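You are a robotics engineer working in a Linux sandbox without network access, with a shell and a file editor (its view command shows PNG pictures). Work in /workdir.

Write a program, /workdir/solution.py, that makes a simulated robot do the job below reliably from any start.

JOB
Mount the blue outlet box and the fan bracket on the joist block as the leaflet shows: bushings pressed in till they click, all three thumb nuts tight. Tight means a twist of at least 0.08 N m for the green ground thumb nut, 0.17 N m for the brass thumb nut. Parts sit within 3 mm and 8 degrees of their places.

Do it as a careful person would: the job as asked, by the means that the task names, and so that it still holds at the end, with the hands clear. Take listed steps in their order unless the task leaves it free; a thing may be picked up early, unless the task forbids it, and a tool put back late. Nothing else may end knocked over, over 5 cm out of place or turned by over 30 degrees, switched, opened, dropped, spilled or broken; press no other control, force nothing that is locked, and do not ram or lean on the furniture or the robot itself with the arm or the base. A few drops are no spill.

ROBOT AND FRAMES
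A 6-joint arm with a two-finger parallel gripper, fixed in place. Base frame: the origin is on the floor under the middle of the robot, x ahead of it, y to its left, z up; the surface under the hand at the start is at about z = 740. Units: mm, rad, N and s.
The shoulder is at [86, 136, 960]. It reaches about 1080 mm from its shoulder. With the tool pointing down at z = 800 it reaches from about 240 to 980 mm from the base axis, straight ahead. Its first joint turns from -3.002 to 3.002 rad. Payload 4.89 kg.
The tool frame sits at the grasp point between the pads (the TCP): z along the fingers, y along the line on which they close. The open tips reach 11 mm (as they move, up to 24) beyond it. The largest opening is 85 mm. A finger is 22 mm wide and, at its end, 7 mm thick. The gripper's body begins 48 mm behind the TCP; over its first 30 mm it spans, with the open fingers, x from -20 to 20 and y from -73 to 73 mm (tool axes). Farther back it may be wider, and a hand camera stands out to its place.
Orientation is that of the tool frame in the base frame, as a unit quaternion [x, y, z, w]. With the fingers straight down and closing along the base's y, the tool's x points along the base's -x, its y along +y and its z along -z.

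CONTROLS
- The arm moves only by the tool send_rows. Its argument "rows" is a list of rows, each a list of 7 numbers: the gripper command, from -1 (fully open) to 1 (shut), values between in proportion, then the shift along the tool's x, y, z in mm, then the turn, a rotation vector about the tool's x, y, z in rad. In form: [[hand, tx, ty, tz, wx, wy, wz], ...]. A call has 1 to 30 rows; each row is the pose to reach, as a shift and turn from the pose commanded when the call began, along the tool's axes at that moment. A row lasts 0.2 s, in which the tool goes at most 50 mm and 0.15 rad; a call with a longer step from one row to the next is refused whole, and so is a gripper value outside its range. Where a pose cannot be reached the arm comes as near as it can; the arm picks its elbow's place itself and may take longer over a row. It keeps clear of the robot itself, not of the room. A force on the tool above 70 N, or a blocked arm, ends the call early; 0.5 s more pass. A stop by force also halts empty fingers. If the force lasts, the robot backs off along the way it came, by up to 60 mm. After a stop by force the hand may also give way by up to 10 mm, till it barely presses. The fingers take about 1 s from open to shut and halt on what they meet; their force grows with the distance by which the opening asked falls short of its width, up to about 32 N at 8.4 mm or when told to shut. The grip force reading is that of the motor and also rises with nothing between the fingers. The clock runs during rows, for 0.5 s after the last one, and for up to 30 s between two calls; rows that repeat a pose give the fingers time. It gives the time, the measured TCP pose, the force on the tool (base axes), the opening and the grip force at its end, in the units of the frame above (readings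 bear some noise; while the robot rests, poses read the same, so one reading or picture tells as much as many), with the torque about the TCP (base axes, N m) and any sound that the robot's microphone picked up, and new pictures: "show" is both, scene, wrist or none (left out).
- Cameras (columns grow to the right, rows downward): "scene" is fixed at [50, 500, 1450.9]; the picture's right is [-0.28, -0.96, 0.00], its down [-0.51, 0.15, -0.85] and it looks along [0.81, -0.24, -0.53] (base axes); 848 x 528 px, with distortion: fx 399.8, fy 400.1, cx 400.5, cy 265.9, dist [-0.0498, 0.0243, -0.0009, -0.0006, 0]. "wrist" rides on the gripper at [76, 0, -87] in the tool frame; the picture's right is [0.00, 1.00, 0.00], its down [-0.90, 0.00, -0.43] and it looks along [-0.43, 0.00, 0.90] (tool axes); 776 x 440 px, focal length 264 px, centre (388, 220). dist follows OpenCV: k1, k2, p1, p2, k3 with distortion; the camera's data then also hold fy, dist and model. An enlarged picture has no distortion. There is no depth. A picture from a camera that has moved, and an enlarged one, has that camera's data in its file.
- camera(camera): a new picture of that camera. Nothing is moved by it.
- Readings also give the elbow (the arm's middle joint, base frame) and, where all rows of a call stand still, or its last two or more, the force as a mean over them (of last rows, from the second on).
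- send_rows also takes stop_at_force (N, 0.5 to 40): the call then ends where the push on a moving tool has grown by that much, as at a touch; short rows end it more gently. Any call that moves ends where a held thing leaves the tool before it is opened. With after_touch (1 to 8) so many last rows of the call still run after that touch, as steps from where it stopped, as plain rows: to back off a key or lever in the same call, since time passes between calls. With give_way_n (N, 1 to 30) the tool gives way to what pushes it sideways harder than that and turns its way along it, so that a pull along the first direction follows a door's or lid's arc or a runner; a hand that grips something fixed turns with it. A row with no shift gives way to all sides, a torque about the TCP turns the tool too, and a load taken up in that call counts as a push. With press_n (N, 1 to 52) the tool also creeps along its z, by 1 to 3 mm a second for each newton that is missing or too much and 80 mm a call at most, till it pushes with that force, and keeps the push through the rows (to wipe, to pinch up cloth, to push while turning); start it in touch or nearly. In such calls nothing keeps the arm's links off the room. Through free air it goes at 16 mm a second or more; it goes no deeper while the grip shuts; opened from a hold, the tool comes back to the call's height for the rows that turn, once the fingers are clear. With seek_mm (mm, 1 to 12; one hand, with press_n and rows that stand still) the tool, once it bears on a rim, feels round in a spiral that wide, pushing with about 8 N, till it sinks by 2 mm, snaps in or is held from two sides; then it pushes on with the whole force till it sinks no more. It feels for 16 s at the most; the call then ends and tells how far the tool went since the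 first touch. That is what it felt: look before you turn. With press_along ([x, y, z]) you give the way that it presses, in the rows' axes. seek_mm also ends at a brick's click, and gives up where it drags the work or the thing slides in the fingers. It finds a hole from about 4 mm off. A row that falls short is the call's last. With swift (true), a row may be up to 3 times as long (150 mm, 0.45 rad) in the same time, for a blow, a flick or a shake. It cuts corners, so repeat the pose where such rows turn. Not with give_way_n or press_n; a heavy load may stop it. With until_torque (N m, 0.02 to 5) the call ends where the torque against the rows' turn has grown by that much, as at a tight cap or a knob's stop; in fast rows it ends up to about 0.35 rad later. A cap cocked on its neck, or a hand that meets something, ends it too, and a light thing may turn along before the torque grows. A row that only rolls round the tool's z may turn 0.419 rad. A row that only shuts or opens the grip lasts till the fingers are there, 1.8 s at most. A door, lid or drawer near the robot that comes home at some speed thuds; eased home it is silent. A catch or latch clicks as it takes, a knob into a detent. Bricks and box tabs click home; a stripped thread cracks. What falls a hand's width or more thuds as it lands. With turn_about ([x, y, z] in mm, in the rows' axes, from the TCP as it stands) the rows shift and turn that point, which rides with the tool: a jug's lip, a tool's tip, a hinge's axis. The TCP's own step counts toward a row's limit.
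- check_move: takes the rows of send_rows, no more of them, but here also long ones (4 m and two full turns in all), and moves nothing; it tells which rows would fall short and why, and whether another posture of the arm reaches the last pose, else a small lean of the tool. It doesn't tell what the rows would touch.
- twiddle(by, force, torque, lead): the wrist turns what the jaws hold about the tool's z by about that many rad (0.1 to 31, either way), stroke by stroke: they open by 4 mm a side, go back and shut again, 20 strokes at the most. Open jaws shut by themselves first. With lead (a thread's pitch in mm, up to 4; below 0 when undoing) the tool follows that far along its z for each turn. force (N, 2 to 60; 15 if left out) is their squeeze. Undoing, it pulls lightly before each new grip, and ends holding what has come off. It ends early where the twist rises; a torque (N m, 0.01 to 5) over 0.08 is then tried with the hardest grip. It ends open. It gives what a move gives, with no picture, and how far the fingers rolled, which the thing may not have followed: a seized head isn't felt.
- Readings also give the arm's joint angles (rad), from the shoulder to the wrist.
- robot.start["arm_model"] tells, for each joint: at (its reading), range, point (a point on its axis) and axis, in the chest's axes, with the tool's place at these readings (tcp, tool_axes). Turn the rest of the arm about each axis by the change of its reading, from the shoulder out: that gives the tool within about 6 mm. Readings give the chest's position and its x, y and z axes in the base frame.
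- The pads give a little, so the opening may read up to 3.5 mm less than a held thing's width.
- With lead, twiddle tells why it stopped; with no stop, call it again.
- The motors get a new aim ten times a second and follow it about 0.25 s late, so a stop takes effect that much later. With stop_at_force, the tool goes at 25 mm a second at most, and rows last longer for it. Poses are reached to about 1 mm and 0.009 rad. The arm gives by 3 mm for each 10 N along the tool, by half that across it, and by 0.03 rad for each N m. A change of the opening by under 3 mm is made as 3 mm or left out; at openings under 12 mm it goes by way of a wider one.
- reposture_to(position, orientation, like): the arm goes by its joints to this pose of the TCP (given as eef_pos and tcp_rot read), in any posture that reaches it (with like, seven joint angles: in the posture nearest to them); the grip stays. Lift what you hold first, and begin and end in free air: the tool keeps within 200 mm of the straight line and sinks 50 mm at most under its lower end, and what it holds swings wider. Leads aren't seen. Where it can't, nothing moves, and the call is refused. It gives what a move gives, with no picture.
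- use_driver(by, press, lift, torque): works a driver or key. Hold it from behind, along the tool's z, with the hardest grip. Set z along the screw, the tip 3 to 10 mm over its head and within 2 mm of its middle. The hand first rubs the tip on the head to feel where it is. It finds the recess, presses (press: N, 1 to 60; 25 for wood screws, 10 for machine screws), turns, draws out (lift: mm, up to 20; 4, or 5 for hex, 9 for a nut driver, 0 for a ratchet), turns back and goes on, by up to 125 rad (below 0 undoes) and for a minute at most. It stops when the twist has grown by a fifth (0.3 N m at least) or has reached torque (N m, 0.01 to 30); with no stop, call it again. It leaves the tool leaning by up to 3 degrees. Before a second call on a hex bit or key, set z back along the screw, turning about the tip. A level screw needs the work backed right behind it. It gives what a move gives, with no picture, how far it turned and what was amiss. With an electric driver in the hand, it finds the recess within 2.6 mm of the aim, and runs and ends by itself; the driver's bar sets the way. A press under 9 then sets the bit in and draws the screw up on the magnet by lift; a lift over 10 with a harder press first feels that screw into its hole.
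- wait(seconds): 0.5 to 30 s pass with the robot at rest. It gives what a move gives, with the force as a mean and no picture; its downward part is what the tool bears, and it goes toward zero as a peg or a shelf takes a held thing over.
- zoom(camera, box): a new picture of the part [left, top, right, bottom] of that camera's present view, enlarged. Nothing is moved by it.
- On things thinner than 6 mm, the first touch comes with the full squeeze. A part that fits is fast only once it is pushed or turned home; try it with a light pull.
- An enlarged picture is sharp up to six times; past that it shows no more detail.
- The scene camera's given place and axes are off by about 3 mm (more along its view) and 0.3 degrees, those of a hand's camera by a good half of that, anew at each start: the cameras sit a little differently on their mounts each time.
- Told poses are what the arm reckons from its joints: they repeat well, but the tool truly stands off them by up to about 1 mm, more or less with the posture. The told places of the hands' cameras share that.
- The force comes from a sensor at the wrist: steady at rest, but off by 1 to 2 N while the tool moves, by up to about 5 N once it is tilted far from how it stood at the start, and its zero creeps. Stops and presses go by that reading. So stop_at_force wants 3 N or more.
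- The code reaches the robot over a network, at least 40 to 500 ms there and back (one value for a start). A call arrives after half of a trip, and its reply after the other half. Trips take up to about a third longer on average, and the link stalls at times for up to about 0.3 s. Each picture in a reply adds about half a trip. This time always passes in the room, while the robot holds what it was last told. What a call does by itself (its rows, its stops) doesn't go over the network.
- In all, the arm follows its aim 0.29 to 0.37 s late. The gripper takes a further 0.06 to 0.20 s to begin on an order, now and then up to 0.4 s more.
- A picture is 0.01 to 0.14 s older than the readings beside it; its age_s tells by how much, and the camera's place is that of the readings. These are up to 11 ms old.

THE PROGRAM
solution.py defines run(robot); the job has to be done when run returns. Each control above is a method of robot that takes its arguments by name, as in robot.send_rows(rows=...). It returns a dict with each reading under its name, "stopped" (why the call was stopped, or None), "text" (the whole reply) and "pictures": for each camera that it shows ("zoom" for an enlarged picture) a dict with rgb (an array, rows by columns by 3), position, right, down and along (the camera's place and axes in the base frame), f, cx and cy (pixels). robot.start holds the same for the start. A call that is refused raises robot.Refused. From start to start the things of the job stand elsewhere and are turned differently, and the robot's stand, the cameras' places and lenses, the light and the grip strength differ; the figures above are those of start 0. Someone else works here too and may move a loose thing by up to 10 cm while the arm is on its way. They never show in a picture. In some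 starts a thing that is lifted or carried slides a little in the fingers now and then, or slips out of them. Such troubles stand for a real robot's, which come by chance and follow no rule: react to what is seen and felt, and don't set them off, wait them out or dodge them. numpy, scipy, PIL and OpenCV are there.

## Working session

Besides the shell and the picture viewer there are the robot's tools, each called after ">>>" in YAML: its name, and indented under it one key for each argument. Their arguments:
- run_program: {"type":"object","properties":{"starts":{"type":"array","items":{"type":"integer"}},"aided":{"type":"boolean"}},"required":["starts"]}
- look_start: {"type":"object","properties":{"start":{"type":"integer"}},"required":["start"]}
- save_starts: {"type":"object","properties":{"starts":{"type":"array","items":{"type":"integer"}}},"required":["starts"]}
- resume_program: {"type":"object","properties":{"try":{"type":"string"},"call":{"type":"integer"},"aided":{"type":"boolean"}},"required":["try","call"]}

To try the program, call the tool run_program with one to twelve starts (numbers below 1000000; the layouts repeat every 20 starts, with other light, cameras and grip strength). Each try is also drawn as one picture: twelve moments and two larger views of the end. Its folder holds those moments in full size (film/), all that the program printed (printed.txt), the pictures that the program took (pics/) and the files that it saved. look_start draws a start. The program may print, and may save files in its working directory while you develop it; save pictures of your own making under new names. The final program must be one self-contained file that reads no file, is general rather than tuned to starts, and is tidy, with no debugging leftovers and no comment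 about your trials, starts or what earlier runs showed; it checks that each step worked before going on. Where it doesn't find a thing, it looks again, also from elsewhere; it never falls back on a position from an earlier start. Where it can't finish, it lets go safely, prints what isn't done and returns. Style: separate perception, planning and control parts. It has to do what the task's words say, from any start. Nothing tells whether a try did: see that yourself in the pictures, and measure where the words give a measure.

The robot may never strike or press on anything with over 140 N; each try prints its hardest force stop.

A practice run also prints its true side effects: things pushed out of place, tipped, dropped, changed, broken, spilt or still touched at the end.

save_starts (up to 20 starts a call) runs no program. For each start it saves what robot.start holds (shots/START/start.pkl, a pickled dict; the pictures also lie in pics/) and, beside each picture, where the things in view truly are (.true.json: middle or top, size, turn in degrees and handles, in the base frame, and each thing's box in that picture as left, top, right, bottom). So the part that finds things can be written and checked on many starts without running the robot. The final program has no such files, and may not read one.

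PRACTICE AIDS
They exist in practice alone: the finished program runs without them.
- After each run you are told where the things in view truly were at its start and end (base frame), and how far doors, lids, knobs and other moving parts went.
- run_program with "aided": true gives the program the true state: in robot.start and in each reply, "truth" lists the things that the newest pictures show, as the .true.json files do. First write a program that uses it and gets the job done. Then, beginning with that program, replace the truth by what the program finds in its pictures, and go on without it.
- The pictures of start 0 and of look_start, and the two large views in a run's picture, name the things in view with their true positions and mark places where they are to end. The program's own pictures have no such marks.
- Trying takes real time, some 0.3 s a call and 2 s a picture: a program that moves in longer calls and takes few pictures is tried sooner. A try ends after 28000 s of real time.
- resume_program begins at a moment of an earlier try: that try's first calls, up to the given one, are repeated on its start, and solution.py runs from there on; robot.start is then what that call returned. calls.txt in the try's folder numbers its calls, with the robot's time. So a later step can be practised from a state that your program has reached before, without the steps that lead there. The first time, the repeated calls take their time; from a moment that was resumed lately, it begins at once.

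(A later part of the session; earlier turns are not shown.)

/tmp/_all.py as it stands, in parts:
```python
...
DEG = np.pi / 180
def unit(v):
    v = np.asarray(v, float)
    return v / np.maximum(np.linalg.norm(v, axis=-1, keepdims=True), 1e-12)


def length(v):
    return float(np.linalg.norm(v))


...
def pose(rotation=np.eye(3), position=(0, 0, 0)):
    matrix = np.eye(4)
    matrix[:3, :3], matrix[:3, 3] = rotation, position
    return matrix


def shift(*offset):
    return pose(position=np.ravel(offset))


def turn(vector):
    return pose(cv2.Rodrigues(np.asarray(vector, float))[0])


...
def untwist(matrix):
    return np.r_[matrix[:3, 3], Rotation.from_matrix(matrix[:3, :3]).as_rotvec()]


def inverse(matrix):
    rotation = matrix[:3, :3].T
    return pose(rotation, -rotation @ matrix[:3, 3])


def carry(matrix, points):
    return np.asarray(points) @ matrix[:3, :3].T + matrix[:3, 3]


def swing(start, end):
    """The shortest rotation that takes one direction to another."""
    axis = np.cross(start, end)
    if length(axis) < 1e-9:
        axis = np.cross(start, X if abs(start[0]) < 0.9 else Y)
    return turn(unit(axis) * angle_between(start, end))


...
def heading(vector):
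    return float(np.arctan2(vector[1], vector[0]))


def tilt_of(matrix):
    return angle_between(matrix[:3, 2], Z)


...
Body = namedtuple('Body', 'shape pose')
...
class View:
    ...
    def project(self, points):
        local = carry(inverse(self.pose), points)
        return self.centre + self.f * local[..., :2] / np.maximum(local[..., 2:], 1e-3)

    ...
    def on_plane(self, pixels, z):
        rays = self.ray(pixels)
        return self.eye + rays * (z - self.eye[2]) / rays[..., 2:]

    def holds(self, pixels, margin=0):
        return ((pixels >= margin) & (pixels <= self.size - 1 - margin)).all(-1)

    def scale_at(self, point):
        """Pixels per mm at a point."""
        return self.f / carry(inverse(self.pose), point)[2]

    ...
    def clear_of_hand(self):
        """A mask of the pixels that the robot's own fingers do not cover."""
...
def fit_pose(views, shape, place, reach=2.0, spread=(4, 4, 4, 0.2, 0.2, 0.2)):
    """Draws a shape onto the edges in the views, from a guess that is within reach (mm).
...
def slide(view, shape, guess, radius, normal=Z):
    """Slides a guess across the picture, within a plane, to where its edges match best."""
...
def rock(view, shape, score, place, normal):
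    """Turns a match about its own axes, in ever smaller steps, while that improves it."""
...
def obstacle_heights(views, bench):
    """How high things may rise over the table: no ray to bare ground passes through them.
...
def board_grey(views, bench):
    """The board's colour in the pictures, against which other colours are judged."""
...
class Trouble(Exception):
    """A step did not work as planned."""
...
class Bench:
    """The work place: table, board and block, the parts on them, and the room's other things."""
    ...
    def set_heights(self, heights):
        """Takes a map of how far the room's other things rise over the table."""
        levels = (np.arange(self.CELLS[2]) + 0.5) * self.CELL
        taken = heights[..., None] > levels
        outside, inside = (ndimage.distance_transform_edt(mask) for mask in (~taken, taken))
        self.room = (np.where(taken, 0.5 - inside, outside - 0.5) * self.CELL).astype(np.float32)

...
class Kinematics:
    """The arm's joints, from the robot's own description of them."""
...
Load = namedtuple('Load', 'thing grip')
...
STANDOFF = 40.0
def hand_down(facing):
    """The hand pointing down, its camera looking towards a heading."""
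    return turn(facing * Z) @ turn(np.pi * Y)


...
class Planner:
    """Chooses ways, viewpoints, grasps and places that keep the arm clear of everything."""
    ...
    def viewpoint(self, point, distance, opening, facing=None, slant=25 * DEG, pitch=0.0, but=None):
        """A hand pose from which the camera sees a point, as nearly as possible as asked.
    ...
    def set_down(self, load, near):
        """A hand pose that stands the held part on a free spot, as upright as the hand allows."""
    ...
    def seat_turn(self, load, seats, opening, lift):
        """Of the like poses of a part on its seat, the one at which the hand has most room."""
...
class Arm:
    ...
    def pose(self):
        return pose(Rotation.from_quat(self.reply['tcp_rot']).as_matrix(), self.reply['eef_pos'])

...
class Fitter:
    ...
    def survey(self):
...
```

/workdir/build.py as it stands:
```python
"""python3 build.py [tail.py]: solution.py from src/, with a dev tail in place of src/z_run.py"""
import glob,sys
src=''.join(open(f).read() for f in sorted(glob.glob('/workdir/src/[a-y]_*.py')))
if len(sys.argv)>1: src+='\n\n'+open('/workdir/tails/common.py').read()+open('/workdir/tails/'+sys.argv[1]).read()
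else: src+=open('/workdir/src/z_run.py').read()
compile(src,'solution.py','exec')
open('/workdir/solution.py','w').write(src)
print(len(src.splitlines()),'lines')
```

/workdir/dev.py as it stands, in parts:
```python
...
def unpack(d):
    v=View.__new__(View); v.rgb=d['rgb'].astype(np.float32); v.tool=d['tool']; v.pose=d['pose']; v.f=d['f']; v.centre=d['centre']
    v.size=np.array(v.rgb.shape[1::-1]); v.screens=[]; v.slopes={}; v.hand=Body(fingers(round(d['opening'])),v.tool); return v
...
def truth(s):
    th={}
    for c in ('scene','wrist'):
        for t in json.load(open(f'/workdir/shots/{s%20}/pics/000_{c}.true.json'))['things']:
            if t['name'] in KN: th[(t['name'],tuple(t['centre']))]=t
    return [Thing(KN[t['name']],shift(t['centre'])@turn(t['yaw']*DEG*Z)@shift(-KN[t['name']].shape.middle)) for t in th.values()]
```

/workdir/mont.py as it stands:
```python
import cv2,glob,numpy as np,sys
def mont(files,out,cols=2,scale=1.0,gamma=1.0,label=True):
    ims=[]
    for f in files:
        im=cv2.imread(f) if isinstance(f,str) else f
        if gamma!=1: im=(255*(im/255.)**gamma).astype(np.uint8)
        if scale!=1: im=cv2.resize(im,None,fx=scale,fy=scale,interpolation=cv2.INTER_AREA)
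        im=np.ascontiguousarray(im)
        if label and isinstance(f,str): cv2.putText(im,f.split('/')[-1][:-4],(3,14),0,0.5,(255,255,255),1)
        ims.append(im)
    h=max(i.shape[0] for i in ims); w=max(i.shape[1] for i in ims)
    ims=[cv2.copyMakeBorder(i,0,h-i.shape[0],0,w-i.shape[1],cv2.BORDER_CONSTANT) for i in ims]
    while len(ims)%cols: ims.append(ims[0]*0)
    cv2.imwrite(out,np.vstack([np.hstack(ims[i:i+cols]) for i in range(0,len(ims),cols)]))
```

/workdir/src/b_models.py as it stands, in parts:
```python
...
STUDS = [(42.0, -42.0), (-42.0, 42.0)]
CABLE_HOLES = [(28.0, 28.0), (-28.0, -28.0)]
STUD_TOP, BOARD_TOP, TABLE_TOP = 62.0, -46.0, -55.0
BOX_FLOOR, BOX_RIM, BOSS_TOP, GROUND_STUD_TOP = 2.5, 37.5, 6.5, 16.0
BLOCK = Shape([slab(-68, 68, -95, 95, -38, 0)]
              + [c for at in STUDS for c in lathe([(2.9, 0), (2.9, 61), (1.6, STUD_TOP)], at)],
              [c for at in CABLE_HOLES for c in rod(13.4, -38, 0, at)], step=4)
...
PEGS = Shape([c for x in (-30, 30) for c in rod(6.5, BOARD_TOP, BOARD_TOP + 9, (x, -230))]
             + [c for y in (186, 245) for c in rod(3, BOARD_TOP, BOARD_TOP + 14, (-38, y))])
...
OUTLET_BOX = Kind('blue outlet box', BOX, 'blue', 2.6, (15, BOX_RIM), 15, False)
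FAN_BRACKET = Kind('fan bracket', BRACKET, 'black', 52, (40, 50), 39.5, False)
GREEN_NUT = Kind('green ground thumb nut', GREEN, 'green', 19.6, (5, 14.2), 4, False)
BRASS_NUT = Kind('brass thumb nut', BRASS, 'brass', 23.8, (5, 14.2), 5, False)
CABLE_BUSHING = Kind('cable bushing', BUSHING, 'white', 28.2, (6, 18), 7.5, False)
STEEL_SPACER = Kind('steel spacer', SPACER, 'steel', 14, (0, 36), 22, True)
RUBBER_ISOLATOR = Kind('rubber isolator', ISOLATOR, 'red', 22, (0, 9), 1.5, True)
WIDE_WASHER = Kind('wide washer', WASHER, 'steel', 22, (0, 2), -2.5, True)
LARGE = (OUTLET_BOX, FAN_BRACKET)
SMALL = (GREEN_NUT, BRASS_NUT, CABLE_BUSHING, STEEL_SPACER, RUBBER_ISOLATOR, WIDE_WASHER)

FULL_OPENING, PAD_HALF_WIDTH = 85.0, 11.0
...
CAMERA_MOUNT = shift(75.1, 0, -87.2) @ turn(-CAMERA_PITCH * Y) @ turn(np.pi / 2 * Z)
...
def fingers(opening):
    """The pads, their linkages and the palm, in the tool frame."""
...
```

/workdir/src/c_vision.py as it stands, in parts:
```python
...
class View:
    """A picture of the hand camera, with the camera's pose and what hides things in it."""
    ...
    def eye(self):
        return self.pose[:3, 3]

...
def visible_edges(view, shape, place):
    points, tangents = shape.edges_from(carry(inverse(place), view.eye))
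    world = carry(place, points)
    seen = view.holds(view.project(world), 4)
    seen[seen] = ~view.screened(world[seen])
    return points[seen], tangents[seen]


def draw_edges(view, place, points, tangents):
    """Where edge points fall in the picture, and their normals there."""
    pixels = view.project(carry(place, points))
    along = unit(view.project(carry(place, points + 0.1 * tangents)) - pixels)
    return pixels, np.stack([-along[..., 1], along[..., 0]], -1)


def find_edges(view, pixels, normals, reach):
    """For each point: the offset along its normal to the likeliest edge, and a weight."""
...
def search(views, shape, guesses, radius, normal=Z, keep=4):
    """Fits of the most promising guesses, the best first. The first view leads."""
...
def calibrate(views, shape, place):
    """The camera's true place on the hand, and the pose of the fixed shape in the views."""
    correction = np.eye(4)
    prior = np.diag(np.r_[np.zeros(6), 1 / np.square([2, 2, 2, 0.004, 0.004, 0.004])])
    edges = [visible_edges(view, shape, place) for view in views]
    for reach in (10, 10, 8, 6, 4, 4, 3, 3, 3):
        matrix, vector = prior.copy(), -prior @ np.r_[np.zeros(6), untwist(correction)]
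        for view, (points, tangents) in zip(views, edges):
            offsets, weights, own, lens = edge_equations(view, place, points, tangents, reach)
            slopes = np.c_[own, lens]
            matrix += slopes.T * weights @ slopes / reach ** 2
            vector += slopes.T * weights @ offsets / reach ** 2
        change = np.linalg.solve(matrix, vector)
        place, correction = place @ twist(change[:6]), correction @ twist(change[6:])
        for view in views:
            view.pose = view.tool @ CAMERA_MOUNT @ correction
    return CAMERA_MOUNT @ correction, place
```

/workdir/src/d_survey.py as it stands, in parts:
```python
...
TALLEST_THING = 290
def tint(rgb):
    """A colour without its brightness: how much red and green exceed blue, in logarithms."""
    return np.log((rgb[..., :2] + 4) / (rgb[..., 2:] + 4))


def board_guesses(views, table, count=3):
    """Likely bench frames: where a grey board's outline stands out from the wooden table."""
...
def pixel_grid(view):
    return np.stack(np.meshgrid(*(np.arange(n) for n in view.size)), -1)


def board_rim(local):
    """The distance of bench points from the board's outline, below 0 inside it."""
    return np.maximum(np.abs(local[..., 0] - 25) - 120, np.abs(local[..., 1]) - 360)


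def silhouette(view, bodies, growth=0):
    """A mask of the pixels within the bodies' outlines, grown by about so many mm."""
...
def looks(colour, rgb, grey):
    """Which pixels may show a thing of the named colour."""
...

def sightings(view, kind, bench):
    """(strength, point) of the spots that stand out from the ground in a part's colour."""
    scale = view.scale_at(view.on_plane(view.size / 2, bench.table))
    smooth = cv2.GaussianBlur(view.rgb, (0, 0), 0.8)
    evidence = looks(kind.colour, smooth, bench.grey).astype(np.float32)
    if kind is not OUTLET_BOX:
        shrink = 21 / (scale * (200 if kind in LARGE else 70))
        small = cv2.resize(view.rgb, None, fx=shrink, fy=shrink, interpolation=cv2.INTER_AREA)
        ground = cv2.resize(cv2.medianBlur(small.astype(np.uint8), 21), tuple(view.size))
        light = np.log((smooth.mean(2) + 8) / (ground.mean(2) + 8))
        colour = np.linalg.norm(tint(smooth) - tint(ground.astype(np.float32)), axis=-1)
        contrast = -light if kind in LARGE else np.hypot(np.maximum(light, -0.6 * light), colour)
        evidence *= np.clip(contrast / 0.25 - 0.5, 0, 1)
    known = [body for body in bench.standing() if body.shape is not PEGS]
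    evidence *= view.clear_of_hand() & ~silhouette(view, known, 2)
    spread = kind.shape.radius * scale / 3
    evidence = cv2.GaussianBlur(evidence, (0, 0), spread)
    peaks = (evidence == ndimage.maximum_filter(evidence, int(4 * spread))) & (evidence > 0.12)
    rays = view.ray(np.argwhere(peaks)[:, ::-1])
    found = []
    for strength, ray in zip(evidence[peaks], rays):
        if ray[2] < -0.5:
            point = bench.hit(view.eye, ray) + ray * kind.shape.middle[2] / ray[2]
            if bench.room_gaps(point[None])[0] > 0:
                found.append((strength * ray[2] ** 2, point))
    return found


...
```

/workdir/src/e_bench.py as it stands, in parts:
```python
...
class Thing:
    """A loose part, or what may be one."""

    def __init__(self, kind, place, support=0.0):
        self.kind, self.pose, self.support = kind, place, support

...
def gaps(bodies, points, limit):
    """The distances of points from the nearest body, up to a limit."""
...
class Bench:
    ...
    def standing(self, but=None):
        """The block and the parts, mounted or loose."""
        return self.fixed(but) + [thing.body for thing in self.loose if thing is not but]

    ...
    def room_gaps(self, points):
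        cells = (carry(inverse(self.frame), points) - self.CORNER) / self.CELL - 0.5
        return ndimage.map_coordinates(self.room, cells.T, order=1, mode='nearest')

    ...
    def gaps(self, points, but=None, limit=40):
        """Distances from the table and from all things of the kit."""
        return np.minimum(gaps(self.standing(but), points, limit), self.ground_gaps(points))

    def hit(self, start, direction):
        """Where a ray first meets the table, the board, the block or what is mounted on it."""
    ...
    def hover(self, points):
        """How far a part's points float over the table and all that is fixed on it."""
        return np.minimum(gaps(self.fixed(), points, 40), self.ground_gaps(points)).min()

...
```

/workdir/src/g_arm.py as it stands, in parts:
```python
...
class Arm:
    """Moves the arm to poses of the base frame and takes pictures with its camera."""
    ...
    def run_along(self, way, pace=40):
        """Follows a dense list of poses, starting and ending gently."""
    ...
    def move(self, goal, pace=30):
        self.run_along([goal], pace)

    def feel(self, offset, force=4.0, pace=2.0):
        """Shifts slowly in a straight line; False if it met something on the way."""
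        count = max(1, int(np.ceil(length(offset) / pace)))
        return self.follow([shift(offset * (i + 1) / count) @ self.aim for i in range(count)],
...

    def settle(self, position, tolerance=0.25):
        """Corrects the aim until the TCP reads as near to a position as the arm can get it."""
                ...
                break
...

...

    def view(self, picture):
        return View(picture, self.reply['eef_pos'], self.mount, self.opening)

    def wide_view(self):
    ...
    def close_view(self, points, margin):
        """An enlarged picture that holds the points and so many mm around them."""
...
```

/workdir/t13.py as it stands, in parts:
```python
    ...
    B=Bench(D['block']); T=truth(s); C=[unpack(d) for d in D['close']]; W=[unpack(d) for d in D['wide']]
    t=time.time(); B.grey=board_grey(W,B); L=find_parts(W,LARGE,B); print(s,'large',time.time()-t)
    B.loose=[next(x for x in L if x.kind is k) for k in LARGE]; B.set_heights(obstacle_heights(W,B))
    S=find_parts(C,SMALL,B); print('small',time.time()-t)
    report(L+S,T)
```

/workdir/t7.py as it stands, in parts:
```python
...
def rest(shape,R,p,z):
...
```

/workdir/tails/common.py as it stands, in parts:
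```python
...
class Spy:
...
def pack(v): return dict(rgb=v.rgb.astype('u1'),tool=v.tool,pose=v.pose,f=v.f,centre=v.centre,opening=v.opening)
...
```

```bash
cd /workdir; python3 - <<'E'
p='src/d_survey.py'; s=open(p).read()
i=s.index('def sightings')
s=s[:i]+'''def contrasts(view, bench, span):
    """How much lighter each pixel is than the ground around it, and how different in tint."""
    if ('contrasts', span) not in view.slopes:
        scale = view.scale_at(view.on_plane(view.size / 2, bench.table))
        shrink = min(1.0, 21 / (scale * span))
        shrunk = lambda image: cv2.resize(image.astype(np.float32), None, fx=shrink, fy=shrink,
                                          interpolation=cv2.INTER_AREA)
        pixels, back = pixel_grid(view), inverse(bench.frame)
        top, foot = (board_rim(carry(back, view.on_plane(pixels, bench.table + z))) for z in (9, 0))
        clear = view.clear_of_hand() & ~silhouette(view, view.screens[:2], 2)
        smooth = cv2.GaussianBlur(view.rgb, (0, 0), 0.8)
        light, colour = np.zeros((2, *top.shape), np.float32) + [[[np.inf]]]
        board, table = top < -2, np.minimum(top, foot) > 2
        for own, other in ((board, table), (table, board)):
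            unknown = shrunk(own & clear) < 0.99
            if not unknown.all():
                nearest = ndimage.distance_transform_edt(unknown, None, False, True)
                filled = shrunk(view.rgb)[tuple(nearest)].astype(np.uint8)
                ground = cv2.resize(cv2.medianBlur(filled, 21).astype(np.float32), tuple(view.size))
                lighter = np.log((smooth.mean(2) + 8) / (ground.mean(2) + 8))
                unlike = np.linalg.norm(tint(smooth) - tint(ground), axis=-1)
                better = ~other & (np.hypot(lighter, unlike) < np.hypot(light, colour))
                light[better], colour[better] = lighter[better], unlike[better]
        light[~board & ~table] = np.maximum(light[~board & ~table], 0)
        view.slopes['contrasts', span] = [np.where(clear & np.isfinite(image), image, 0)
                                          for image in (light, colour)]
    return view.slopes['contrasts', span]


def evidence_of(view, kind, bench):
    """From 0 to 1, how much each pixel stands out from the ground in a part's colour."""
    coloured = looks(kind.colour, cv2.GaussianBlur(view.rgb, (0, 0), 0.8), bench.grey)
    if kind.colour in ('blue', 'red', 'green', 'brass'):
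        return coloured.astype(np.float32)
    light, colour = contrasts(view, bench, 200 if kind in LARGE else 80)
    shade = {'black': 1.3, 'steel': 0.6, 'white': 0.0}[kind.colour]
    contrast = np.hypot(np.maximum(light * (kind.colour != 'black'), -shade * light), colour)
    return (coloured * np.clip(contrast / 0.15 - 1, 0, 1)).astype(np.float32)


def sightings(view, kind, bench):
    """(strength, point) of the spots that may be a part of a kind."""
    scale = view.scale_at(view.on_plane(view.size / 2, bench.table))
    known = [body for body in view.screens if body.shape is not PEGS]
    evidence = evidence_of(view, kind, bench) * (view.clear_of_hand() & ~silhouette(view, known, 2))
    spread = kind.shape.radius * scale / 3
    evidence = cv2.GaussianBlur(evidence, (0, 0), spread)
    peaks = (evidence == ndimage.maximum_filter(evidence, int(4 * spread))) & (evidence > 0.15)
    found = []
    for strength, ray in zip(evidence[peaks], view.ray(np.argwhere(peaks)[:, ::-1])):
        if ray[2] < -0.5:
            point = bench.hit(view.eye, ray) + ray * kind.shape.middle[2] / ray[2]
            if bench.room_gaps(point[None])[0] > 0:
                found.append((strength * ray[2] ** 2, point))
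    return found


STANDING, LYING, LEANING = ((5, 5, 0.7, 0.004, 0.004, 0.3), (0.7, 5, 5, 0.3, 0.01, 0.3),
                            (5, 5, 5, 0.2, 0.2, 0.3))


def postures(kind, may_lean):
    """(rotation, spread) for the ways in which a part can rest."""
    if kind in LARGE:
        return [(turn(angle * DEG * Z), LEANING if may_lean else STANDING)
                for angle in range(0, 180 if kind is OUTLET_BOX else 360, 10)]
    ways = [(turn(side * np.pi * X), STANDING) for side in range(2 - kind.flips)]
    tilts = [(90, 15, LYING)] * (kind is not WIDE_WASHER)
    if may_lean:
        tilts += [(tilt, 30, LEANING) for tilt in ((20, 40, 75) if tilts else (20, 40))]
    for tilt, step, spread in tilts:
        ways += [(turn(angle * DEG * Z) @ turn(tilt * DEG * Y), spread)
                 for angle in range(0, 180 if kind.flips and tilt == 90 else 360, step)]
    return ways


def rested(view, shape, place, bench):
    """The pose moved along the line of sight until the part bears on what lies under it."""
    sight = carry(place, shape.middle) - view.eye
    for _ in range(3):
        place = shift(-bench.hover(carry(place, shape.points)) * sight / sight[2]) @ place
    return place


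def stands_out(view, kind, place, bench):
    """From 0 to 1, how well a part's outline holds what shows in its colour, and all of it."""
    evidence, body = evidence_of(view, kind, bench), [Body(kind.shape, place)]
    inside = silhouette(view, body)
    around = silhouette(view, body, 5) & ~silhouette(view, body, 1.5)
    if kind.colour == 'steel':
        around &= contrasts(view, bench, 80)[0] > -0.1
    filled = min(evidence[inside].sum() / (inside.sum() + 1) / (0.4 if kind.colour in ('steel', 'black') else 0.7), 1)
    return float(filled * (1 - evidence[around].sum() / (around.sum() + 20)))


def recognise(view, kind, point, bench, radius):
    """The likeliest pose of a part within a radius of a point, with how sure that is."""
    shape, ray = kind.shape, unit(point - view.eye)
    foot = bench.hit(view.eye, ray)
    may_lean = (abs(board_rim(carry(inverse(bench.frame), point))) < shape.radius + 8
                or gaps(view.screens, point[None], 100)[0] < shape.radius + 2)
    matches = []
    for rotation, spread in postures(kind, may_lean):
        height = foot[2] - carry(rotation, shape.points - shape.middle)[:, 2].min()
        middle = foot + ray * (height - foot[2]) / ray[2]
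        guess = shift(middle) @ rotation @ shift(-shape.middle)
        matches.append((*slide(view, shape, guess, radius), spread))
    matches.sort(key=lambda match: -match[0])
    fits = []
    for spread in (STANDING, LYING, LEANING):
        for score, place, _ in [match for match in matches if match[2] is spread][:2]:
            if kind in LARGE and may_lean:
                place = rock(view, shape, score, place, Z)
            for reach in (1.2 + shape.radius / 40, 1.0):
                fit = fit_pose([view], shape, rested(view, shape, place, bench), reach, spread)
                place = fit.pose
            fits.append((fit, spread))
    if kind in LARGE:
        fit, spread = max(fits, key=lambda pair: pair[0].merit)
        twin = fit.pose @ turn(np.pi / (2 if kind is OUTLET_BOX else 1) * Z)
        fits.append((fit_pose([view], shape, twin, 2.0, spread), spread))
    things = []
    for fit, spread in fits:
        place = rested(view, shape, fit.pose, bench)
        sureness = fit.support * stands_out(view, kind, fit.pose, bench)
        if length(place[:3, 3] - fit.pose[:3, 3]) > 3 + 0.03 * length(point - view.eye):
            sureness /= 2
        merit = (fit.merit + 20) * sureness * (0.85 if spread is LEANING else 1)
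        things.append((merit, Thing(kind, right_way_up(kind, place), sureness)))
    return max(things, key=lambda pair: pair[0])[1]


def right_way_up(kind, place):
    if kind.flips and place[2, 2] < 0:
        return place @ shift(kind.shape.middle) @ turn(np.pi * X) @ shift(-kind.shape.middle)
    return place


def find_parts(views, wanted, bench):
    """What passes for parts in the views, the surest first; wanted counts them by kind."""
    found = []
    for view in views:
        view.screens = bench.standing()
    for kind, count in wanted.items():
        seen = [(*sighting, view) for view in views for sighting in sightings(view, kind, bench)]
        tried, sure, size = [], [], kind.shape.radius
        for _, point, view in sorted(seen, key=lambda sighting: -sighting[0]):
            if len(sure) >= count or len(tried) >= (8 if kind in LARGE else 30):
                break
            settled = [thing.middle for thing in found if thing.sureness > 0.7]
            if sum(length(point - old) < size for old in tried + 3 * settled) < 3:
                tried.append(point)
                found.append(recognise(view, kind, point, bench, 0.3 * size + 6))
                sure += found[-1:] * (found[-1].sureness > 0.7)
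    distinct = []
    for thing in sorted(found, key=lambda thing: -thing.sureness):
        if thing.sureness > 0.3 and all(
                length(thing.middle - other.middle)
                > 0.55 * (thing.kind.shape.radius + other.kind.shape.radius) for other in distinct):
            distinct.append(thing)
    return distinct
'''
open(p,'w').write(s)
p='src/e_bench.py'; s=open(p).read()
s=s.replace('''support=0.0):
        self.kind, self.pose, self.support = kind, place, support''','''sureness=1.0):
        self.kind, self.pose, self.sureness = kind, place, sureness''')
open(p,'w').write(s)
p='src/b_models.py'; s=open(p).read()
s=s.replace('''SMALL = (GREEN_NUT, BRASS_NUT, CABLE_BUSHING, STEEL_SPACER, RUBBER_ISOLATOR, WIDE_WASHER)
''','')
open(p,'w').write(s)
p='t13.py'; s=open(p).read()
s=s.replace('f.support','f.sureness').replace('find_parts(W,LARGE,B)','find_parts(W,{k:1 for k in LARGE},B)').replace('find_parts(C,SMALL,B)','find_parts(C,{GREEN_NUT:1,BRASS_NUT:2,RUBBER_ISOLATOR:2,CABLE_BUSHING:2,WIDE_WASHER:2,STEEL_SPACER:2},B)')
open(p,'w').write(s)
E
export OMP_NUM_THREADS=1 OPENBLAS_NUM_THREADS=1; python3 t13.py runs/006_start20 runs/006_start29 > /tmp/a.txt 2>&1 & python3 t13.py runs/006_start26 runs/006_start35; wait; cat /tmp/a.txt
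```

```text
Traceback (most recent call last):
  File "/workdir/t13.py", line 11, in <module>
    t=time.time(); B.grey=board_grey(W,B); L=find_parts(W,{k:1 for k in LARGE},B); print(s,'large',time.time()-t)
                                             ~~~~~~~~~~^^^^^^^^^^^^^^^^^^^^^^^^^^
  File "/tmp/_all.py", line 851, in find_parts
    sure += found[-1:] * (found[-1].sureness > 0.7)
            ~~~~~~~~~~~^~~~~~~~~~~~~~~~~~~~~~~~~~~~
TypeError: can't multiply sequence by non-int of type 'numpy.bool'Traceback (most recent call last):
  File "/workdir/t13.py", line 11, in <module>
    t=time.time(); B.grey=board_grey(W,B); L=find_parts(W,{k:1 for k in LARGE},B); print(s,'large',time.time()-t)
                                             ~~~~~~~~~~^^^^^^^^^^^^^^^^^^^^^^^^^^
  File "/tmp/_all.py", line 851, in find_parts
    sure += found[-1:] * (found[-1].sureness > 0.7)
            ~~~~~~~~~~~^~~~~~~~~~~~~~~~~~~~~~~~~~~~
TypeError: can't multiply sequence by non-int of type 'numpy.bool'
```

```bash
cd /workdir; sed -i 's/sureness = fit.support \* stands_out(view, kind, fit.pose, bench)/sureness = float(fit.support * stands_out(view, kind, fit.pose, bench))/' src/d_survey.py
export OMP_NUM_THREADS=1 OPENBLAS_NUM_THREADS=1; python3 t13.py runs/006_start20 runs/006_start29 > /tmp/a.txt 2>&1 & python3 t13.py runs/006_start26 runs/006_start35; wait; cat /tmp/a.txt
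```

```text
26 large 21.90898060798645
small 59.706937313079834
   ok  blue outlet bo [718. 230. 765.] T2 s0.74 1.9 
   ok  fan bracket    [ 753. -423.  773.] T1 s0.72 2.6 
   ok  wide washer    [ 621. -419.  757.] T0 s1.00 3.4 
   ok  wide washer    [ 681. -418.  757.] T0 s0.99 3.5 
   ok  rubber isolato [ 549. -187.  749.] T22 s0.86 2.6 
   ok  rubber isolato [717. -49. 752.] T0 s0.85 3.0 
   ok  green ground t [614. -24. 755.] T0 s0.81 2.7 
   ok  brass thumb nu [ 681. -483.  755.] T0 s0.80 3.4 
   ok  brass thumb nu [ 621. -484.  755.] T0 s0.78 3.4 
   ok  steel spacer   [765. -35. 765.] T0 s0.76 3.1 
   ok  steel spacer   [928. 102. 756.] T0 s0.65 4.1 
   BAD steel spacer   [ 565. -182.  759.] T73 s0.62 21.1 rubber isolator
   BAD steel spacer   [ 565. -138.  754.] T90 s0.54 54.4 rubber isolator
   BAD steel spacer   [ 564. -209.  765.] T0 s0.52 30.4 rubber isolator
   ok  cable bushing  [541.  81. 752.] T90 s0.52 3.5 
   BAD steel spacer   [ 613. -407.  774.] T43 s0.50 20.3 wide washer
   BAD steel spacer   [ 574. -658.  745.] T90 s0.45 179.2 brass thumb nut
   BAD steel spacer   [ 732. -697.  745.] T90 s0.34 218.9 brass thumb nut
   BAD steel spacer   [ 784. -398.  754.] T90 s0.33 46.9 fan bracket
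   BAD steel spacer   [ 564. -239.  760.] T83 s0.32 53.8 rubber isolator
   BAD steel spacer   [ 847. -700.  745.] T90 s0.31 273.6 brass thumb nut
   MISSED cable bushing [456. 143. 749.]
35 large 17.78336262702942
small 54.35065817832947
   ok  blue outlet bo [781. 182. 758.] T0 s0.84 3.8 
   ok  fan bracket    [ 721. -423.  771.] T6 s0.62 3.6 
   BAD fan bracket    [ 811. -579.  764.] T0 s0.31 177.4 fan bracket
   ok  wide washer    [ 516. -368.  758.] T0 s1.00 2.8 
   ok  wide washer    [ 576. -369.  758.] T0 s0.99 2.7 
   ok  rubber isolato [ 695. -257.  750.] T43 s0.91 3.6 
   ok  green ground t [617.  27. 755.] T0 s0.86 2.2 
   ok  rubber isolato [ 479. -332.  752.] T0 s0.82 2.7 
   ok  brass thumb nu [ 576. -434.  755.] T0 s0.82 2.6 
   ok  brass thumb nu [ 516. -434.  755.] T0 s0.79 2.6 
   ok  cable bushing  [557. 101. 757.] T0 s0.79 3.5 
   BAD steel spacer   [ 455. -148.  753.] T84 s0.71 31.0 steel spacer
   ok  steel spacer   [660.  19. 766.] T0 s0.69 3.8 
   BAD steel spacer   [460. -87. 759.] T76 s0.64 44.0 steel spacer
   ok  steel spacer   [ 435. -122.  758.] T6 s0.55 1.8 
   BAD steel spacer   [ 506. -357.  774.] T43 s0.55 23.3 wide washer
   ok  cable bushing  [432. 213. 753.] T82 s0.45 4.5 
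   BAD steel spacer   [ 742. -649.  746.] T90 s0.41 227.2 fan bracket
   BAD steel spacer   [847. 141. 746.] T90 s0.40 74.9 blue outlet box
   BAD steel spacer   [ 455. -621.  746.] T90 s0.37 197.0 brass thumb nut
   BAD steel spacer   [779. 105. 757.] T0 s0.36 76.1 blue outlet box
   BAD steel spacer   [827.  90. 750.] T76 s0.31 100.7 blue outlet box
   BAD steel spacer   [ 450. -167.  766.] T42 s0.30 46.2 steel spacer
20 large 20.301642656326294
small 39.5669379234314
   ok  blue outlet bo [511. 128. 767.] T6 s0.85 4.1 
   ok  fan bracket    [ 764. -517.  772.] T6 s0.60 3.8 
   BAD fan bracket    [420. 161. 781.] T14 s0.49 93.4 blue outlet box
   ok  wide washer    [ 572. -470.  758.] T0 s1.00 4.1 
   ok  wide washer    [ 632. -470.  758.] T0 s0.99 4.2 
   ok  green ground t [645. 178. 747.] T0 s0.94 5.2 
   ok  rubber isolato [ 672. -656.  744.] T0 s0.90 5.0 
   ok  brass thumb nu [ 632. -535.  756.] T0 s0.85 4.2 
   ok  brass thumb nu [ 572. -535.  756.] T0 s0.81 4.2 
   ok  cable bushing  [780. 118. 748.] T0 s0.78 4.1 
   ok  cable bushing  [ 727. -190.  757.] T0 s0.77 4.1 
   ok  steel spacer   [793.  44. 757.] T0 s0.74 4.2 
   ok  steel spacer   [526. -52. 766.] T0 s0.71 3.8 
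   BAD steel spacer   [ 512. -724.  746.] T90 s0.36 169.1 rubber isolator
   BAD steel spacer   [ 607. -731.  746.] T90 s0.35 96.4 rubber isolator
   BAD steel spacer   [ 796. -753.  746.] T90 s0.34 161.8 rubber isolator
   BAD steel spacer   [ 565. -460.  775.] T38 s0.34 19.3 wide washer
   BAD rubber isolato [ 727. -758.  750.] T90 s0.34 118.7 rubber isolator
   MISSED rubber isolator [ 411. -477.  744.]
29 large 12.389856338500977
small 48.68094515800476
   ok  blue outlet bo [ 841. -174.  768.] T1 s0.87 0.3 
   ok  fan bracket    [ 326. -302.  764.] T0 s0.82 1.1 
   ok  wide washer    [ 458. -415.  758.] T0 s1.00 1.3 
   ok  wide washer    [ 500. -458.  758.] T0 s0.99 1.4 
   ok  green ground t [ 855. -282.  746.] T0 s0.92 1.8 
   ok  rubber isolato [ 380. -616.  743.] T0 s0.89 0.6 
   ok  cable bushing  [702. -97. 760.] T20 s0.86 2.6 
   ok  brass thumb nu [ 454. -504.  755.] T0 s0.85 1.0 
   ok  brass thumb nu [ 412. -461.  755.] T0 s0.80 0.8 
   ok  steel spacer   [1012.  -70.  757.] T0 s0.80 1.3 
   BAD steel spacer   [ 589. -204.  767.] T21 s0.64 46.0 steel spacer
   BAD steel spacer   [ 534. -259.  767.] T20 s0.64 93.8 rubber isolator
   BAD steel spacer   [ 566. -227.  766.] T0 s0.55 67.7 steel spacer
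   BAD steel spacer   [ 628. -166.  766.] T0 s0.53 51.4 steel spacer
   BAD steel spacer   [ 788. -125.  767.] T22 s0.53 72.3 blue outlet box
   BAD steel spacer   [ 611. -182.  767.] T19 s0.51 41.3 steel spacer
   BAD steel spacer   [ 255. -552.  746.] T90 s0.45 140.8 rubber isolator
   BAD steel spacer   [ 812. -107.  755.] T90 s0.44 74.7 blue outlet box
   BAD steel spacer   [ 824. -244.  755.] T90 s0.42 51.0 green ground thumb nut
   ok  steel spacer   [ 577. -166.  746.] T90 s0.41 3.7 
   BAD rubber isolato [ 366. -730.  750.] T90 s0.38 115.2 rubber isolator
   BAD steel spacer   [ 421. -773.  746.] T90 s0.37 162.6 rubber isolator
   BAD steel spacer   [ 464. -404.  772.] T43 s0.34 19.2 wide washer
   MISSED rubber isolator [ 460. -207.  744.]
   MISSED cable bushing [1007.   16.  749.]
```

```bash
cd /workdir; cat > t14.py <<'E'
from dev import *
for s,k,p in ((20,RUBBER_ISOLATOR,(411,-477,744)),(29,CABLE_BUSHING,(1007,16,749))):
    D=pickle.load(open(f'runs/006_start{s}/survey.pkl','rb'))
    B=Bench(D['block']); T=truth(s); C=[unpack(d) for d in D['close']]; W=[unpack(d) for d in D['wide']]
    B.grey=board_grey(W,B); B.loose=[t for t in T if t.kind in LARGE]; B.set_heights(obstacle_heights(W,B))
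    print(B.room_gaps(np.array([p])))
    for v in C:
        v.screens=B.standing()
        if v.holds(v.project(p)):
            print(v.project(p),sightings(v,k,B)); t=recognise(v,k,np.array(p,float),B,10); print(t.middle,t.sureness)
E
python3 t14.py
```

```text
[-5.51]
[559.32 148.84] []
[ 414.88 -477.8   743.93] 0.9151409608892191
[-7.61]
[545.4  263.21] [(np.float64(0.5370079524300243), array([ 764.32, -152.64,  756.82])), (np.float64(0.5981702547287466), array([ 803.02, -113.97,  756.72])), (np.float64(0.18660575262077453), array([ 868.49, -109.64,  756.7 ])), (np.float64(0.12410657078509525), array([ 890.55, -131.47,  756.95])), (np.float64(0.33745071381097563), array([ 809.95, -260.75,  756.74])), (np.float64(0.33904677253890414), array([1025.66,  -79.18,  747.97]))]
[1006.7    16.82  747.97] 0.7450151983010179
[717.4   72.36] [(np.float64(0.18251989184517556), array([ 933.61, -174.46,  756.95])), (np.float64(0.3946377097510475), array([1026.55,  -68.51,  747.97]))]
[1005.94   16.23  747.97] 0.6948580300743683
```

```bash
cd /workdir; python3 - <<'E'
p='src/d_survey.py'; s=open(p).read()
s=s.replace("if bench.room_gaps(point[None])[0] > 0:","if kind in LARGE or bench.room_gaps(point[None])[0] > -16:")
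s=s.replace('''def right_way_up(kind, place):''','''def triangulate(views, kind, guesses, bench):
    """The part's pose that suits all views best, with how sure the least sure view is of it."""
    shape = kind.shape
    fits = [fit_pose(views, shape, fit_pose(views, shape, guess, 2.5).pose, 1.0) for guess in guesses]
    place = right_way_up(kind, max(fits, key=lambda fit: fit.merit).pose)
    if tilt_of(place) < (1.2 if kind in LARGE else 4.5) * DEG:
        middle = shift(carry(place, shape.middle))
        upright = middle @ swing(place[:3, 2], Z) @ inverse(middle) @ place
        place = fit_pose(views, shape, upright, 1.0, (4, 4, 4, 1e-4, 1e-4, 0.2)).pose
    sureness = min(support_of(view, shape, place) * stands_out(view, kind, place, bench)
                   for view in views)
    return Thing(kind, place, sureness * (abs(bench.hover(carry(place, shape.points))) < 4))


def support_of(view, shape, place):
    """How well a picture confirms a pose, allowing for the arm's small errors."""
    return fit_pose([view], shape, place, 0.8, (0.3, 0.3, 0.3, 0.005, 0.005, 0.005)).support


def right_way_up(kind, place):''')
open(p,'w').write(s)
p='src/c_vision.py'; s=open(p).read()
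s=s.replace("for reach in (10, 10, 8, 6, 4, 4, 3, 3, 3):","for reach in (18, 18, 14, 10, 8, 6, 4, 4, 3, 3, 3):")
open(p,'w').write(s)
p='src/g_arm.py'; s=open(p).read()
s=s.replace('''    def view(self, picture):''','''    def twiddle(self, **how):
        self.reply = self.robot.twiddle(**how)
        change = untwist(inverse(self.aim) @ self.pose)
        self.aim = self.aim @ shift(0, 0, change[2]) @ turn(change[5] * Z)
        self.asked = self.opening

    def view(self, picture):''')
open(p,'w').write(s)
E
cat > src/i_job.py <<'E'


# ======================================================================================
# The job
# ======================================================================================

TABLE_GUESS = 740.0

# seat: the part's pose in the block's frame; entry: how far above that it meets its stud or hole;
# release: how far above it the fingers let go.
Step = namedtuple('Step', 'kind seat entry release')


def on_studs(kind, height, release):
    return [Step(kind, shift(*at, height), STUD_TOP - height, release) for at in STUDS]


STEPS = ([Step(OUTLET_BOX, np.eye(4), STUD_TOP, 0),
          Step(GREEN_NUT, shift(0, 0, BOSS_TOP), GROUND_STUD_TOP - BOSS_TOP, 0)]
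         + [Step(CABLE_BUSHING, shift(*at, BOX_FLOOR - 6), 6, 0) for at in CABLE_HOLES]
         + on_studs(STEEL_SPACER, 2.5, 15.5) + on_studs(RUBBER_ISOLATOR, 38.5, 0)
         + [Step(FAN_BRACKET, shift(0, 0, 47.5) @ turn(-45 * DEG * Z), STUD_TOP - 47.5, 0)]
         + on_studs(WIDE_WASHER, 50.5, 3) + on_studs(BRASS_NUT, 52.5, 0))


class Fitter:
    """Looks, plans and moves, step by step."""

    def __init__(self, robot):
        self.arm = Arm(robot)
        self.kinematics = Kinematics(robot.start)
        self.bench = self.planner = self.load = None
        self.wide_views = []

    # ---- moving and looking

    def go(self, goal, pace=40):
        way = self.planner.way(self.arm.aim, goal, self.arm.opening, self.load)
        self.arm.run_along(way, pace)

    def picture(self, points, margin, but=None):
        view = self.arm.close_view(points, margin)
        view.screens = self.bench.standing(but)
        return view

    def look_at(self, point, distance, margin, but=None, **how):
        self.go(self.planner.viewpoint(point, distance, self.arm.opening, but=but, **how))
        return self.picture(point, margin, but)

    # ---- getting to know the bench

    def suppose_block(self, block):
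        """Sets up a bench around a block, with everything taken to be high until it is seen."""
        self.bench = Bench(block)
        self.bench.set_heights(np.full(Bench.CELLS[:2], float(TALLEST_THING)))
        self.planner = Planner(self.kinematics, self.bench)

    def find_block(self):
        arm = self.arm
        views = [arm.view(arm.lens)]
        for aside in np.array([0, -45, 45, -90, 90, 0]) * DEG:
            for frame in board_guesses(views, TABLE_GUESS, 2):
                self.suppose_block(frame)
                view = self.look_at(frame[:3, 3], 440, 130, slant=20 * DEG)
                view.screens = []
                guesses = [frame @ turn(angle * DEG * Z) for angle in (-6, 0, 6)]
                fit = search([view], BLOCK, guesses, 30, keep=2)[0]
                if fit.support > 0.5 and tilt_of(fit.pose) < 3 * DEG:
                    self.suppose_block(shift(fit.pose[:3, 3]) @ turn(heading(fit.pose[:3, 0]) * Z))
                    return
            self.go(turn(aside * Z) @ shift(480, 0, TABLE_GUESS + 400) @ hand_down(0))
            views.append(arm.wide_view())
        raise Trouble('the joist block is nowhere to be seen')

    def scan(self, rows=(-150, 30, 210), columns=(-330, 20, 370), aside=0.0):
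        """Wide and enlarged pictures from above a grid of bench points."""
        wide, close = [], []
        facing = heading(self.bench.frame[:3, 0]) + aside
        self.arm.grip(FULL_OPENING)
        for number, x in enumerate(rows):
            for y in columns[::-1 if number % 2 else 1]:
                point = carry(self.bench.frame, (x, y, TABLE_TOP))
                self.go(self.planner.viewpoint(point, 480, FULL_OPENING, facing, 18 * DEG, 8 * DEG))
                wide.append(self.arm.wide_view())
                close.append(self.arm.close_view(point, 120))
        return wide, close

    def calibrate_camera(self):
        """Finds the camera's true place on the hand and the block's exact pose."""
        block, views = self.bench.block, []
        for aside, slant, pitch in ((0, 40, 20), (60, 25, 0), (125, 25, 0), (0, 0, -20),
                                    (-60, 45, 20), (-125, 25, 0), (-30, 20, 0)):
            views.append(self.look_at(carry(block, 10 * Z), 250, 100, slant=slant * DEG,
                                      facing=heading(block[:3, 0]) + aside * DEG, pitch=pitch * DEG))
            views[-1].screens = []
        self.arm.mount, block = calibrate(views, BLOCK, block)
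        if np.median([support_of(view, BLOCK, block) for view in views]) < 0.5:
            raise Trouble('the joist block cannot be measured')
        self.suppose_block(block)
        return views

    def survey(self):
        self.find_block()
        wide, close = self.scan()
        self.bench.set_heights(obstacle_heights(wide, self.bench))
        self.calibrate_camera()
        for view in wide + close:
            view.pose = view.tool @ self.arm.mount
        self.wide_views = wide
        self.bench.grey = board_grey(wide, self.bench)
        self.take_stock(wide, close)

    def missing(self, kinds):
        """How many parts of each of the kinds are still needed but not known."""
        known = [thing.kind for thing in self.bench.loose + self.bench.mounted]
        counts = {kind: sum(step.kind is kind for step in STEPS) - known.count(kind) for kind in kinds}
        return {kind: count for kind, count in counts.items() if count > 0}

    def take_stock(self, wide, close):
        """Adds the needed parts that the views show; doubtful ones only after a closer look."""
        bench = self.bench
        for views, kinds in ((wide, LARGE), (close, SMALL)):
            bench.set_heights(obstacle_heights(self.wide_views, bench))
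            for thing in find_parts(views, self.missing(kinds), bench):
                if self.missing([thing.kind]):
                    bench.loose.append(thing)
                    if thing.sureness < 0.75 and not self.inspect(thing):
                        bench.loose.remove(thing)
        bench.set_heights(obstacle_heights(self.wide_views, bench))

    def inspect(self, thing):
        """Measures a loose part from two sides; False if it is not where it was thought to be."""
        kind, size = thing.kind, thing.kind.shape.radius
        views, guesses = [], []
        for aside in (-30 * DEG, 30 * DEG):
            views.append(self.look_at(thing.middle, 160 + size, size + 22, thing,
                                      facing=heading(thing.middle) + aside, slant=30 * DEG))
            seen = recognise(views[-1], kind, thing.middle, self.bench, 16)
            guesses.append(seen.pose)
            if seen.sureness > 0.5:
                thing.pose = seen.pose
        seen = triangulate(views, kind, guesses, self.bench)
        if seen.sureness > 0.4:
            thing.pose, thing.sureness = seen.pose, seen.sureness
        return seen.sureness > 0.4

    # ---- taking a part

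    def pick(self, thing, shunned):
        arm, kind = self.arm, thing.kind
        grasp = self.planner.grasp(thing, shunned)
        shunned.append(grasp.tool)
        arm.grip(grasp.opening)
        ready = grasp.tool @ shift(0, 0, -STANDOFF)
        self.go(ready)
        view = self.picture(thing.middle, kind.shape.radius + 6, thing)
        if support_of(view, kind.shape, thing.pose) < 0.4:
            raise Trouble(f'the {kind.name} has moved')
        arm.settle(ready[:3, 3], 0.5)
        arm.feel(STANDOFF * grasp.tool[:3, 2], 5)
        if length(arm.pose[:3, 3] - grasp.tool[:3, 3]) > 2.5:
            arm.move(ready)
            raise Trouble(f'the fingers met something at the {kind.name}')
        arm.grip(kind.width - (4 if kind is RUBBER_ISOLATOR else 9))
        grip = inverse(arm.pose) @ thing.pose
        self.load = Load(thing, grip)
        arm.move(shift(25 * Z) @ arm.aim, 10)
        self.measure_load()
        return grasp

    def measure_load(self):
        """Finds how the part lies in the fingers."""
        thing, grip = self.load
        shape = thing.kind.shape
        view = self.picture(carry(self.arm.pose @ grip, shape.points[::9]), 10, thing)
        fit = held_part(view, thing.kind, grip)
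        if fit.support < 0.35:
            raise Trouble(f'the {thing.kind.name} is not in the fingers')
        self.load = Load(thing, fit.pose)

    def let_go(self, spare):
        """Opens a little and draws the hand back."""
        arm, thing = self.arm, self.load.thing
        thing.pose, self.load = arm.pose @ self.load.grip, None
        arm.grip(thing.kind.width + spare)
        arm.move(arm.aim @ shift(0, 0, -STANDOFF), 12)

    def stand_up(self):
        """Sets the held part down on a free spot."""
        goal = self.planner.set_down(self.load, self.load.thing.middle)
        self.go(shift(20 * Z) @ goal, 25)
        self.arm.feel(-22 * Z, 3, 1.0)
        self.let_go(12)

    def fetch(self, kind):
        shunned = []
        for _ in range(5):
            thing = next(thing for thing in self.bench.loose if thing.kind is kind)
            if not self.inspect(thing):
                raise Trouble('lost')
            grasp = self.pick(thing, shunned)
            if not grasp.lean or kind in LARGE:
                return
            self.stand_up()
            shunned.clear()

    # ---- mounting it

    def seat_of(self, step):
        inside = step.kind in (GREEN_NUT, CABLE_BUSHING)
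        return (self.bench.mounted[0].pose if inside else self.bench.block) @ step.seat

    def offer(self, step):
        """Holds the part just over its stud or hole; gives its pose when it is seated."""
        kind, seat = step.kind, self.seat_of(step)
        turns = {OUTLET_BOX: 2, FAN_BRACKET: 1}.get(kind, 24)
        seats = [seat @ turn(2 * np.pi * n / turns * Z) for n in range(turns)]
        seat = self.planner.seat_turn(self.load, seats, kind.width + 5, step.release)
        above = shift((step.entry + 10) * Z) @ seat
        self.go(above @ inverse(self.load.grip), 25)
        self.measure_load()
        goal = above @ inverse(self.load.grip)
        self.arm.move(goal)
        self.arm.settle(goal[:3, 3])
        return seat

    def height_over(self, seat):
        return (self.arm.pose @ self.load.grip)[2, 3] - seat[2, 3]

    def lower(self, step, seat):
        self.arm.feel((step.release - self.height_over(seat) - (step.release == 0)) * Z, 5, 1.5)
        return self.height_over(seat)

    def check(self, thing, seat):
        kind = thing.kind
        views = [self.look_at(carry(seat, kind.shape.middle), 160 + kind.shape.radius,
                              kind.shape.radius + 12, thing, facing=heading(seat[:3, 3]) + aside * DEG,
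                              slant=30 * DEG) for aside in (-40, 40)]
        return fit_pose(views, kind.shape, fit_pose(views, kind.shape, seat, 2.5).pose, 1.0)
E
cat >> src/d_survey.py <<'E'


def held_part(view, kind, grip):
    """The fit of a part in the fingers, in the tool frame, near where it was thought to be."""
    guess = view.tool @ grip
    _, guess = slide(view, kind.shape, guess, 5, view.tool[:3, 2])
    spread = (3, 3, 1.5, 0.03, 0.03, 0.05) if kind in LARGE else (2, 2, 0.3, 0.01, 0.01, 0.1)
    fit = fit_pose([view], kind.shape, guess, 1.2, spread)
    return fit._replace(pose=inverse(view.tool) @ fit.pose)
E
python3 - <<'E'
p='/workdir/src/b_models.py'; s=open(p).read()
s=s.replace('''LARGE = (OUTLET_BOX, FAN_BRACKET)
''','''LARGE = (OUTLET_BOX, FAN_BRACKET)
SMALL = (GREEN_NUT, BRASS_NUT, RUBBER_ISOLATOR, CABLE_BUSHING, WIDE_WASHER, STEEL_SPACER)
''')
open(p,'w').write(s)
E
cat >> tails/common.py <<'E'
KINDS={k.name:k for k in LARGE+SMALL}
def unpack(d):
    v=View.__new__(View); v.rgb=d['rgb'].astype(np.float32); v.tool=d['tool']; v.pose=d['pose']; v.f=d['f']; v.centre=d['centre']; v.opening=d['opening']
    v.size=np.array(v.rgb.shape[1::-1]); v.screens=[]; v.slopes={}; v.hand=Body(fingers(round(d['opening'])),v.tool); return v
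def save(F,spy,name,**more):
    B=F.bench; T=lambda L:[(t.kind.name,t.pose,t.sureness) for t in L]
    if not os.path.exists('base.pkl'): pickle.dump(dict(start=spy.start,wide=[pack(v) for v in F.wide_views],room=B.room),open('base.pkl','wb'))
    pickle.dump(dict(mount=F.arm.mount,block=B.block,grey=B.grey,loose=T(B.loose),mounted=T(B.mounted),aim=F.arm.aim,asked=F.arm.asked,n=spy.n,
        load=F.load and (B.loose.index(F.load.thing),F.load.grip),**more),open(f'state_{name}.pkl','wb'))
    print(f'## saved {name} at call {spy.n}, pics {spy.pics}, t={F.arm.reply["time_s"]}')
def restore(robot,folder,name):
    b=pickle.load(open(f'/workdir/runs/{folder}/base.pkl','rb')); s=pickle.load(open(f'/workdir/runs/{folder}/state_{name}.pkl','rb'))
    spy=Spy(robot,s['n']); spy.start=b['start']; F=Fitter(spy); F.arm.reply=robot.start
    F.arm.mount,F.arm.aim,F.arm.asked=s['mount'],s['aim'],s['asked']; F.bench=B=Bench(s['block']); B.grey,B.room=s['grey'],b['room']
    F.planner=Planner(F.kinematics,B); F.wide_views=[unpack(d) for d in b['wide']]
    B.loose,B.mounted=([Thing(KINDS[n],p,u) for n,p,u in s[k]] for k in('loose','mounted'))
    if s['load']: F.load=Load(B.loose[s['load'][0]],s['load'][1])
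    return F,spy,s
def brief(P): return f"{P[:3,3].round(2)} T{tilt_of(P)/DEG:.1f} Y{heading(P[:3,0])/DEG:.1f}"
NOTE=[0]
def note(tag,view,shape,place):
    """saves an overlay and the view"""
    im=(255*(view.rgb[:,:,::-1]/255.)**0.75).astype('u1').copy(); p,t=visible_edges(view,shape,place)
    if len(p):
        px,n=draw_edges(view,place,p,t); o,w=find_edges(view,px,n,4)
        for q,ww,oo in zip(px,w,o): cv2.circle(im,tuple(int(x) for x in np.round(q*16)),20,(0,255,255) if ww>0.2 and abs(oo)<2 else (255,0,255),-1,cv2.LINE_AA,4)
    NOTE[0]+=1; os.makedirs('notes',exist_ok=True); name=f'notes/{NOTE[0]:03d}_{tag}'
    cv2.imwrite(name+'.jpg',im)
    names={id(v):k for k,v in globals().items() if isinstance(v,Shape)}
    pickle.dump(dict(pack(view),place=place,shape=names[id(shape)],screens=[(names[id(s)],P) for s,P in view.screens]),open(name+'.pkl','wb'))
    return NOTE[0]
def short(kind): return kind.name.split()[-1] if 'nut' not in kind.name else kind.name.split()[0]
_tri=triangulate
def triangulate(views,kind,guesses,bench):
    t=_tri(views,kind,guesses,bench)
    print('  inspect',[note('inspect_'+short(kind),v,kind.shape,t.pose) for v in views],kind.name,t.middle.round(1),brief(t.pose),f'sure {t.sureness:.2f} hover {bench.hover(carry(t.pose,kind.shape.points)):.1f}','guesses',[round(tilt_of(g)/DEG) for g in guesses]); return t
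_held=held_part
def held_part(view,kind,grip):
    f=_held(view,kind,grip); free=inverse(view.tool)@fit_pose([view],kind.shape,view.tool@f.pose,1.0).pose
    print('  held',note('held_'+short(kind),view,kind.shape,view.tool@f.pose),f.pose[:3,3],'was',grip[:3,3],'rot',untwist(inverse(grip)@f.pose)[3:]/DEG,f'sup {f.support:.2f}','free',free[:3,3],untwist(inverse(grip)@free)[3:]/DEG,'open',view.opening); return f
_find=find_parts
def find_parts(views,wanted,bench):
    out=_find(views,wanted,bench)
    for t in out: print('  cand',t.kind.name,t.middle.round(),f'T{tilt_of(t.pose)/DEG:.0f} {t.sureness:.2f}')
    return out
_cal=calibrate
def calibrate(views,shape,place):
    m,p=_cal(views,shape,place); print('  calib',untwist(inverse(CAMERA_MOUNT)@m)*[1,1,1,1e3,1e3,1e3],brief(p),np.array([support_of(v,shape,p) for v in views]))
    return m,p
def checked(F,thing,seat):
    look=F.look_at; views=[]
    F.look_at=lambda *a,**k:(views.append(look(*a,**k)),views[-1])[1]
    f=F.check(thing,seat); del F.look_at
    print('  check',[note('check_'+short(thing.kind),v,thing.kind.shape,f.pose) for v in views],brief(inverse(seat)@f.pose),f'sup {f.support:.2f}')
    return f
E
cat > tails/m1.py <<'E'
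def run(robot):
    spy=Spy(robot); F=Fitter(spy); t=time.time()
    F.survey(); print('survey',time.time()-t); save(F,spy,'survey')
    spy.loud=True
    step=STEPS[0]; F.fetch(step.kind); seat=F.offer(step); print('height',F.lower(step,seat))
    thing=F.load.thing; F.let_go(8); spy.loud=False
    thing.pose=checked(F,thing,seat).pose; F.bench.loose.remove(thing); F.bench.mounted.append(thing); save(F,spy,'box')
    step=STEPS[1]; F.fetch(step.kind); seat=F.offer(step); save(F,spy,'green_offered',seat=seat); spy.loud=True; print('height',F.lower(step,seat))
    F.measure_load()
    F.arm.twiddle(by=6.28,force=15,torque=0.12,lead=1.0)
E
python3 build.py m1.py
```

```text
1748 lines
```

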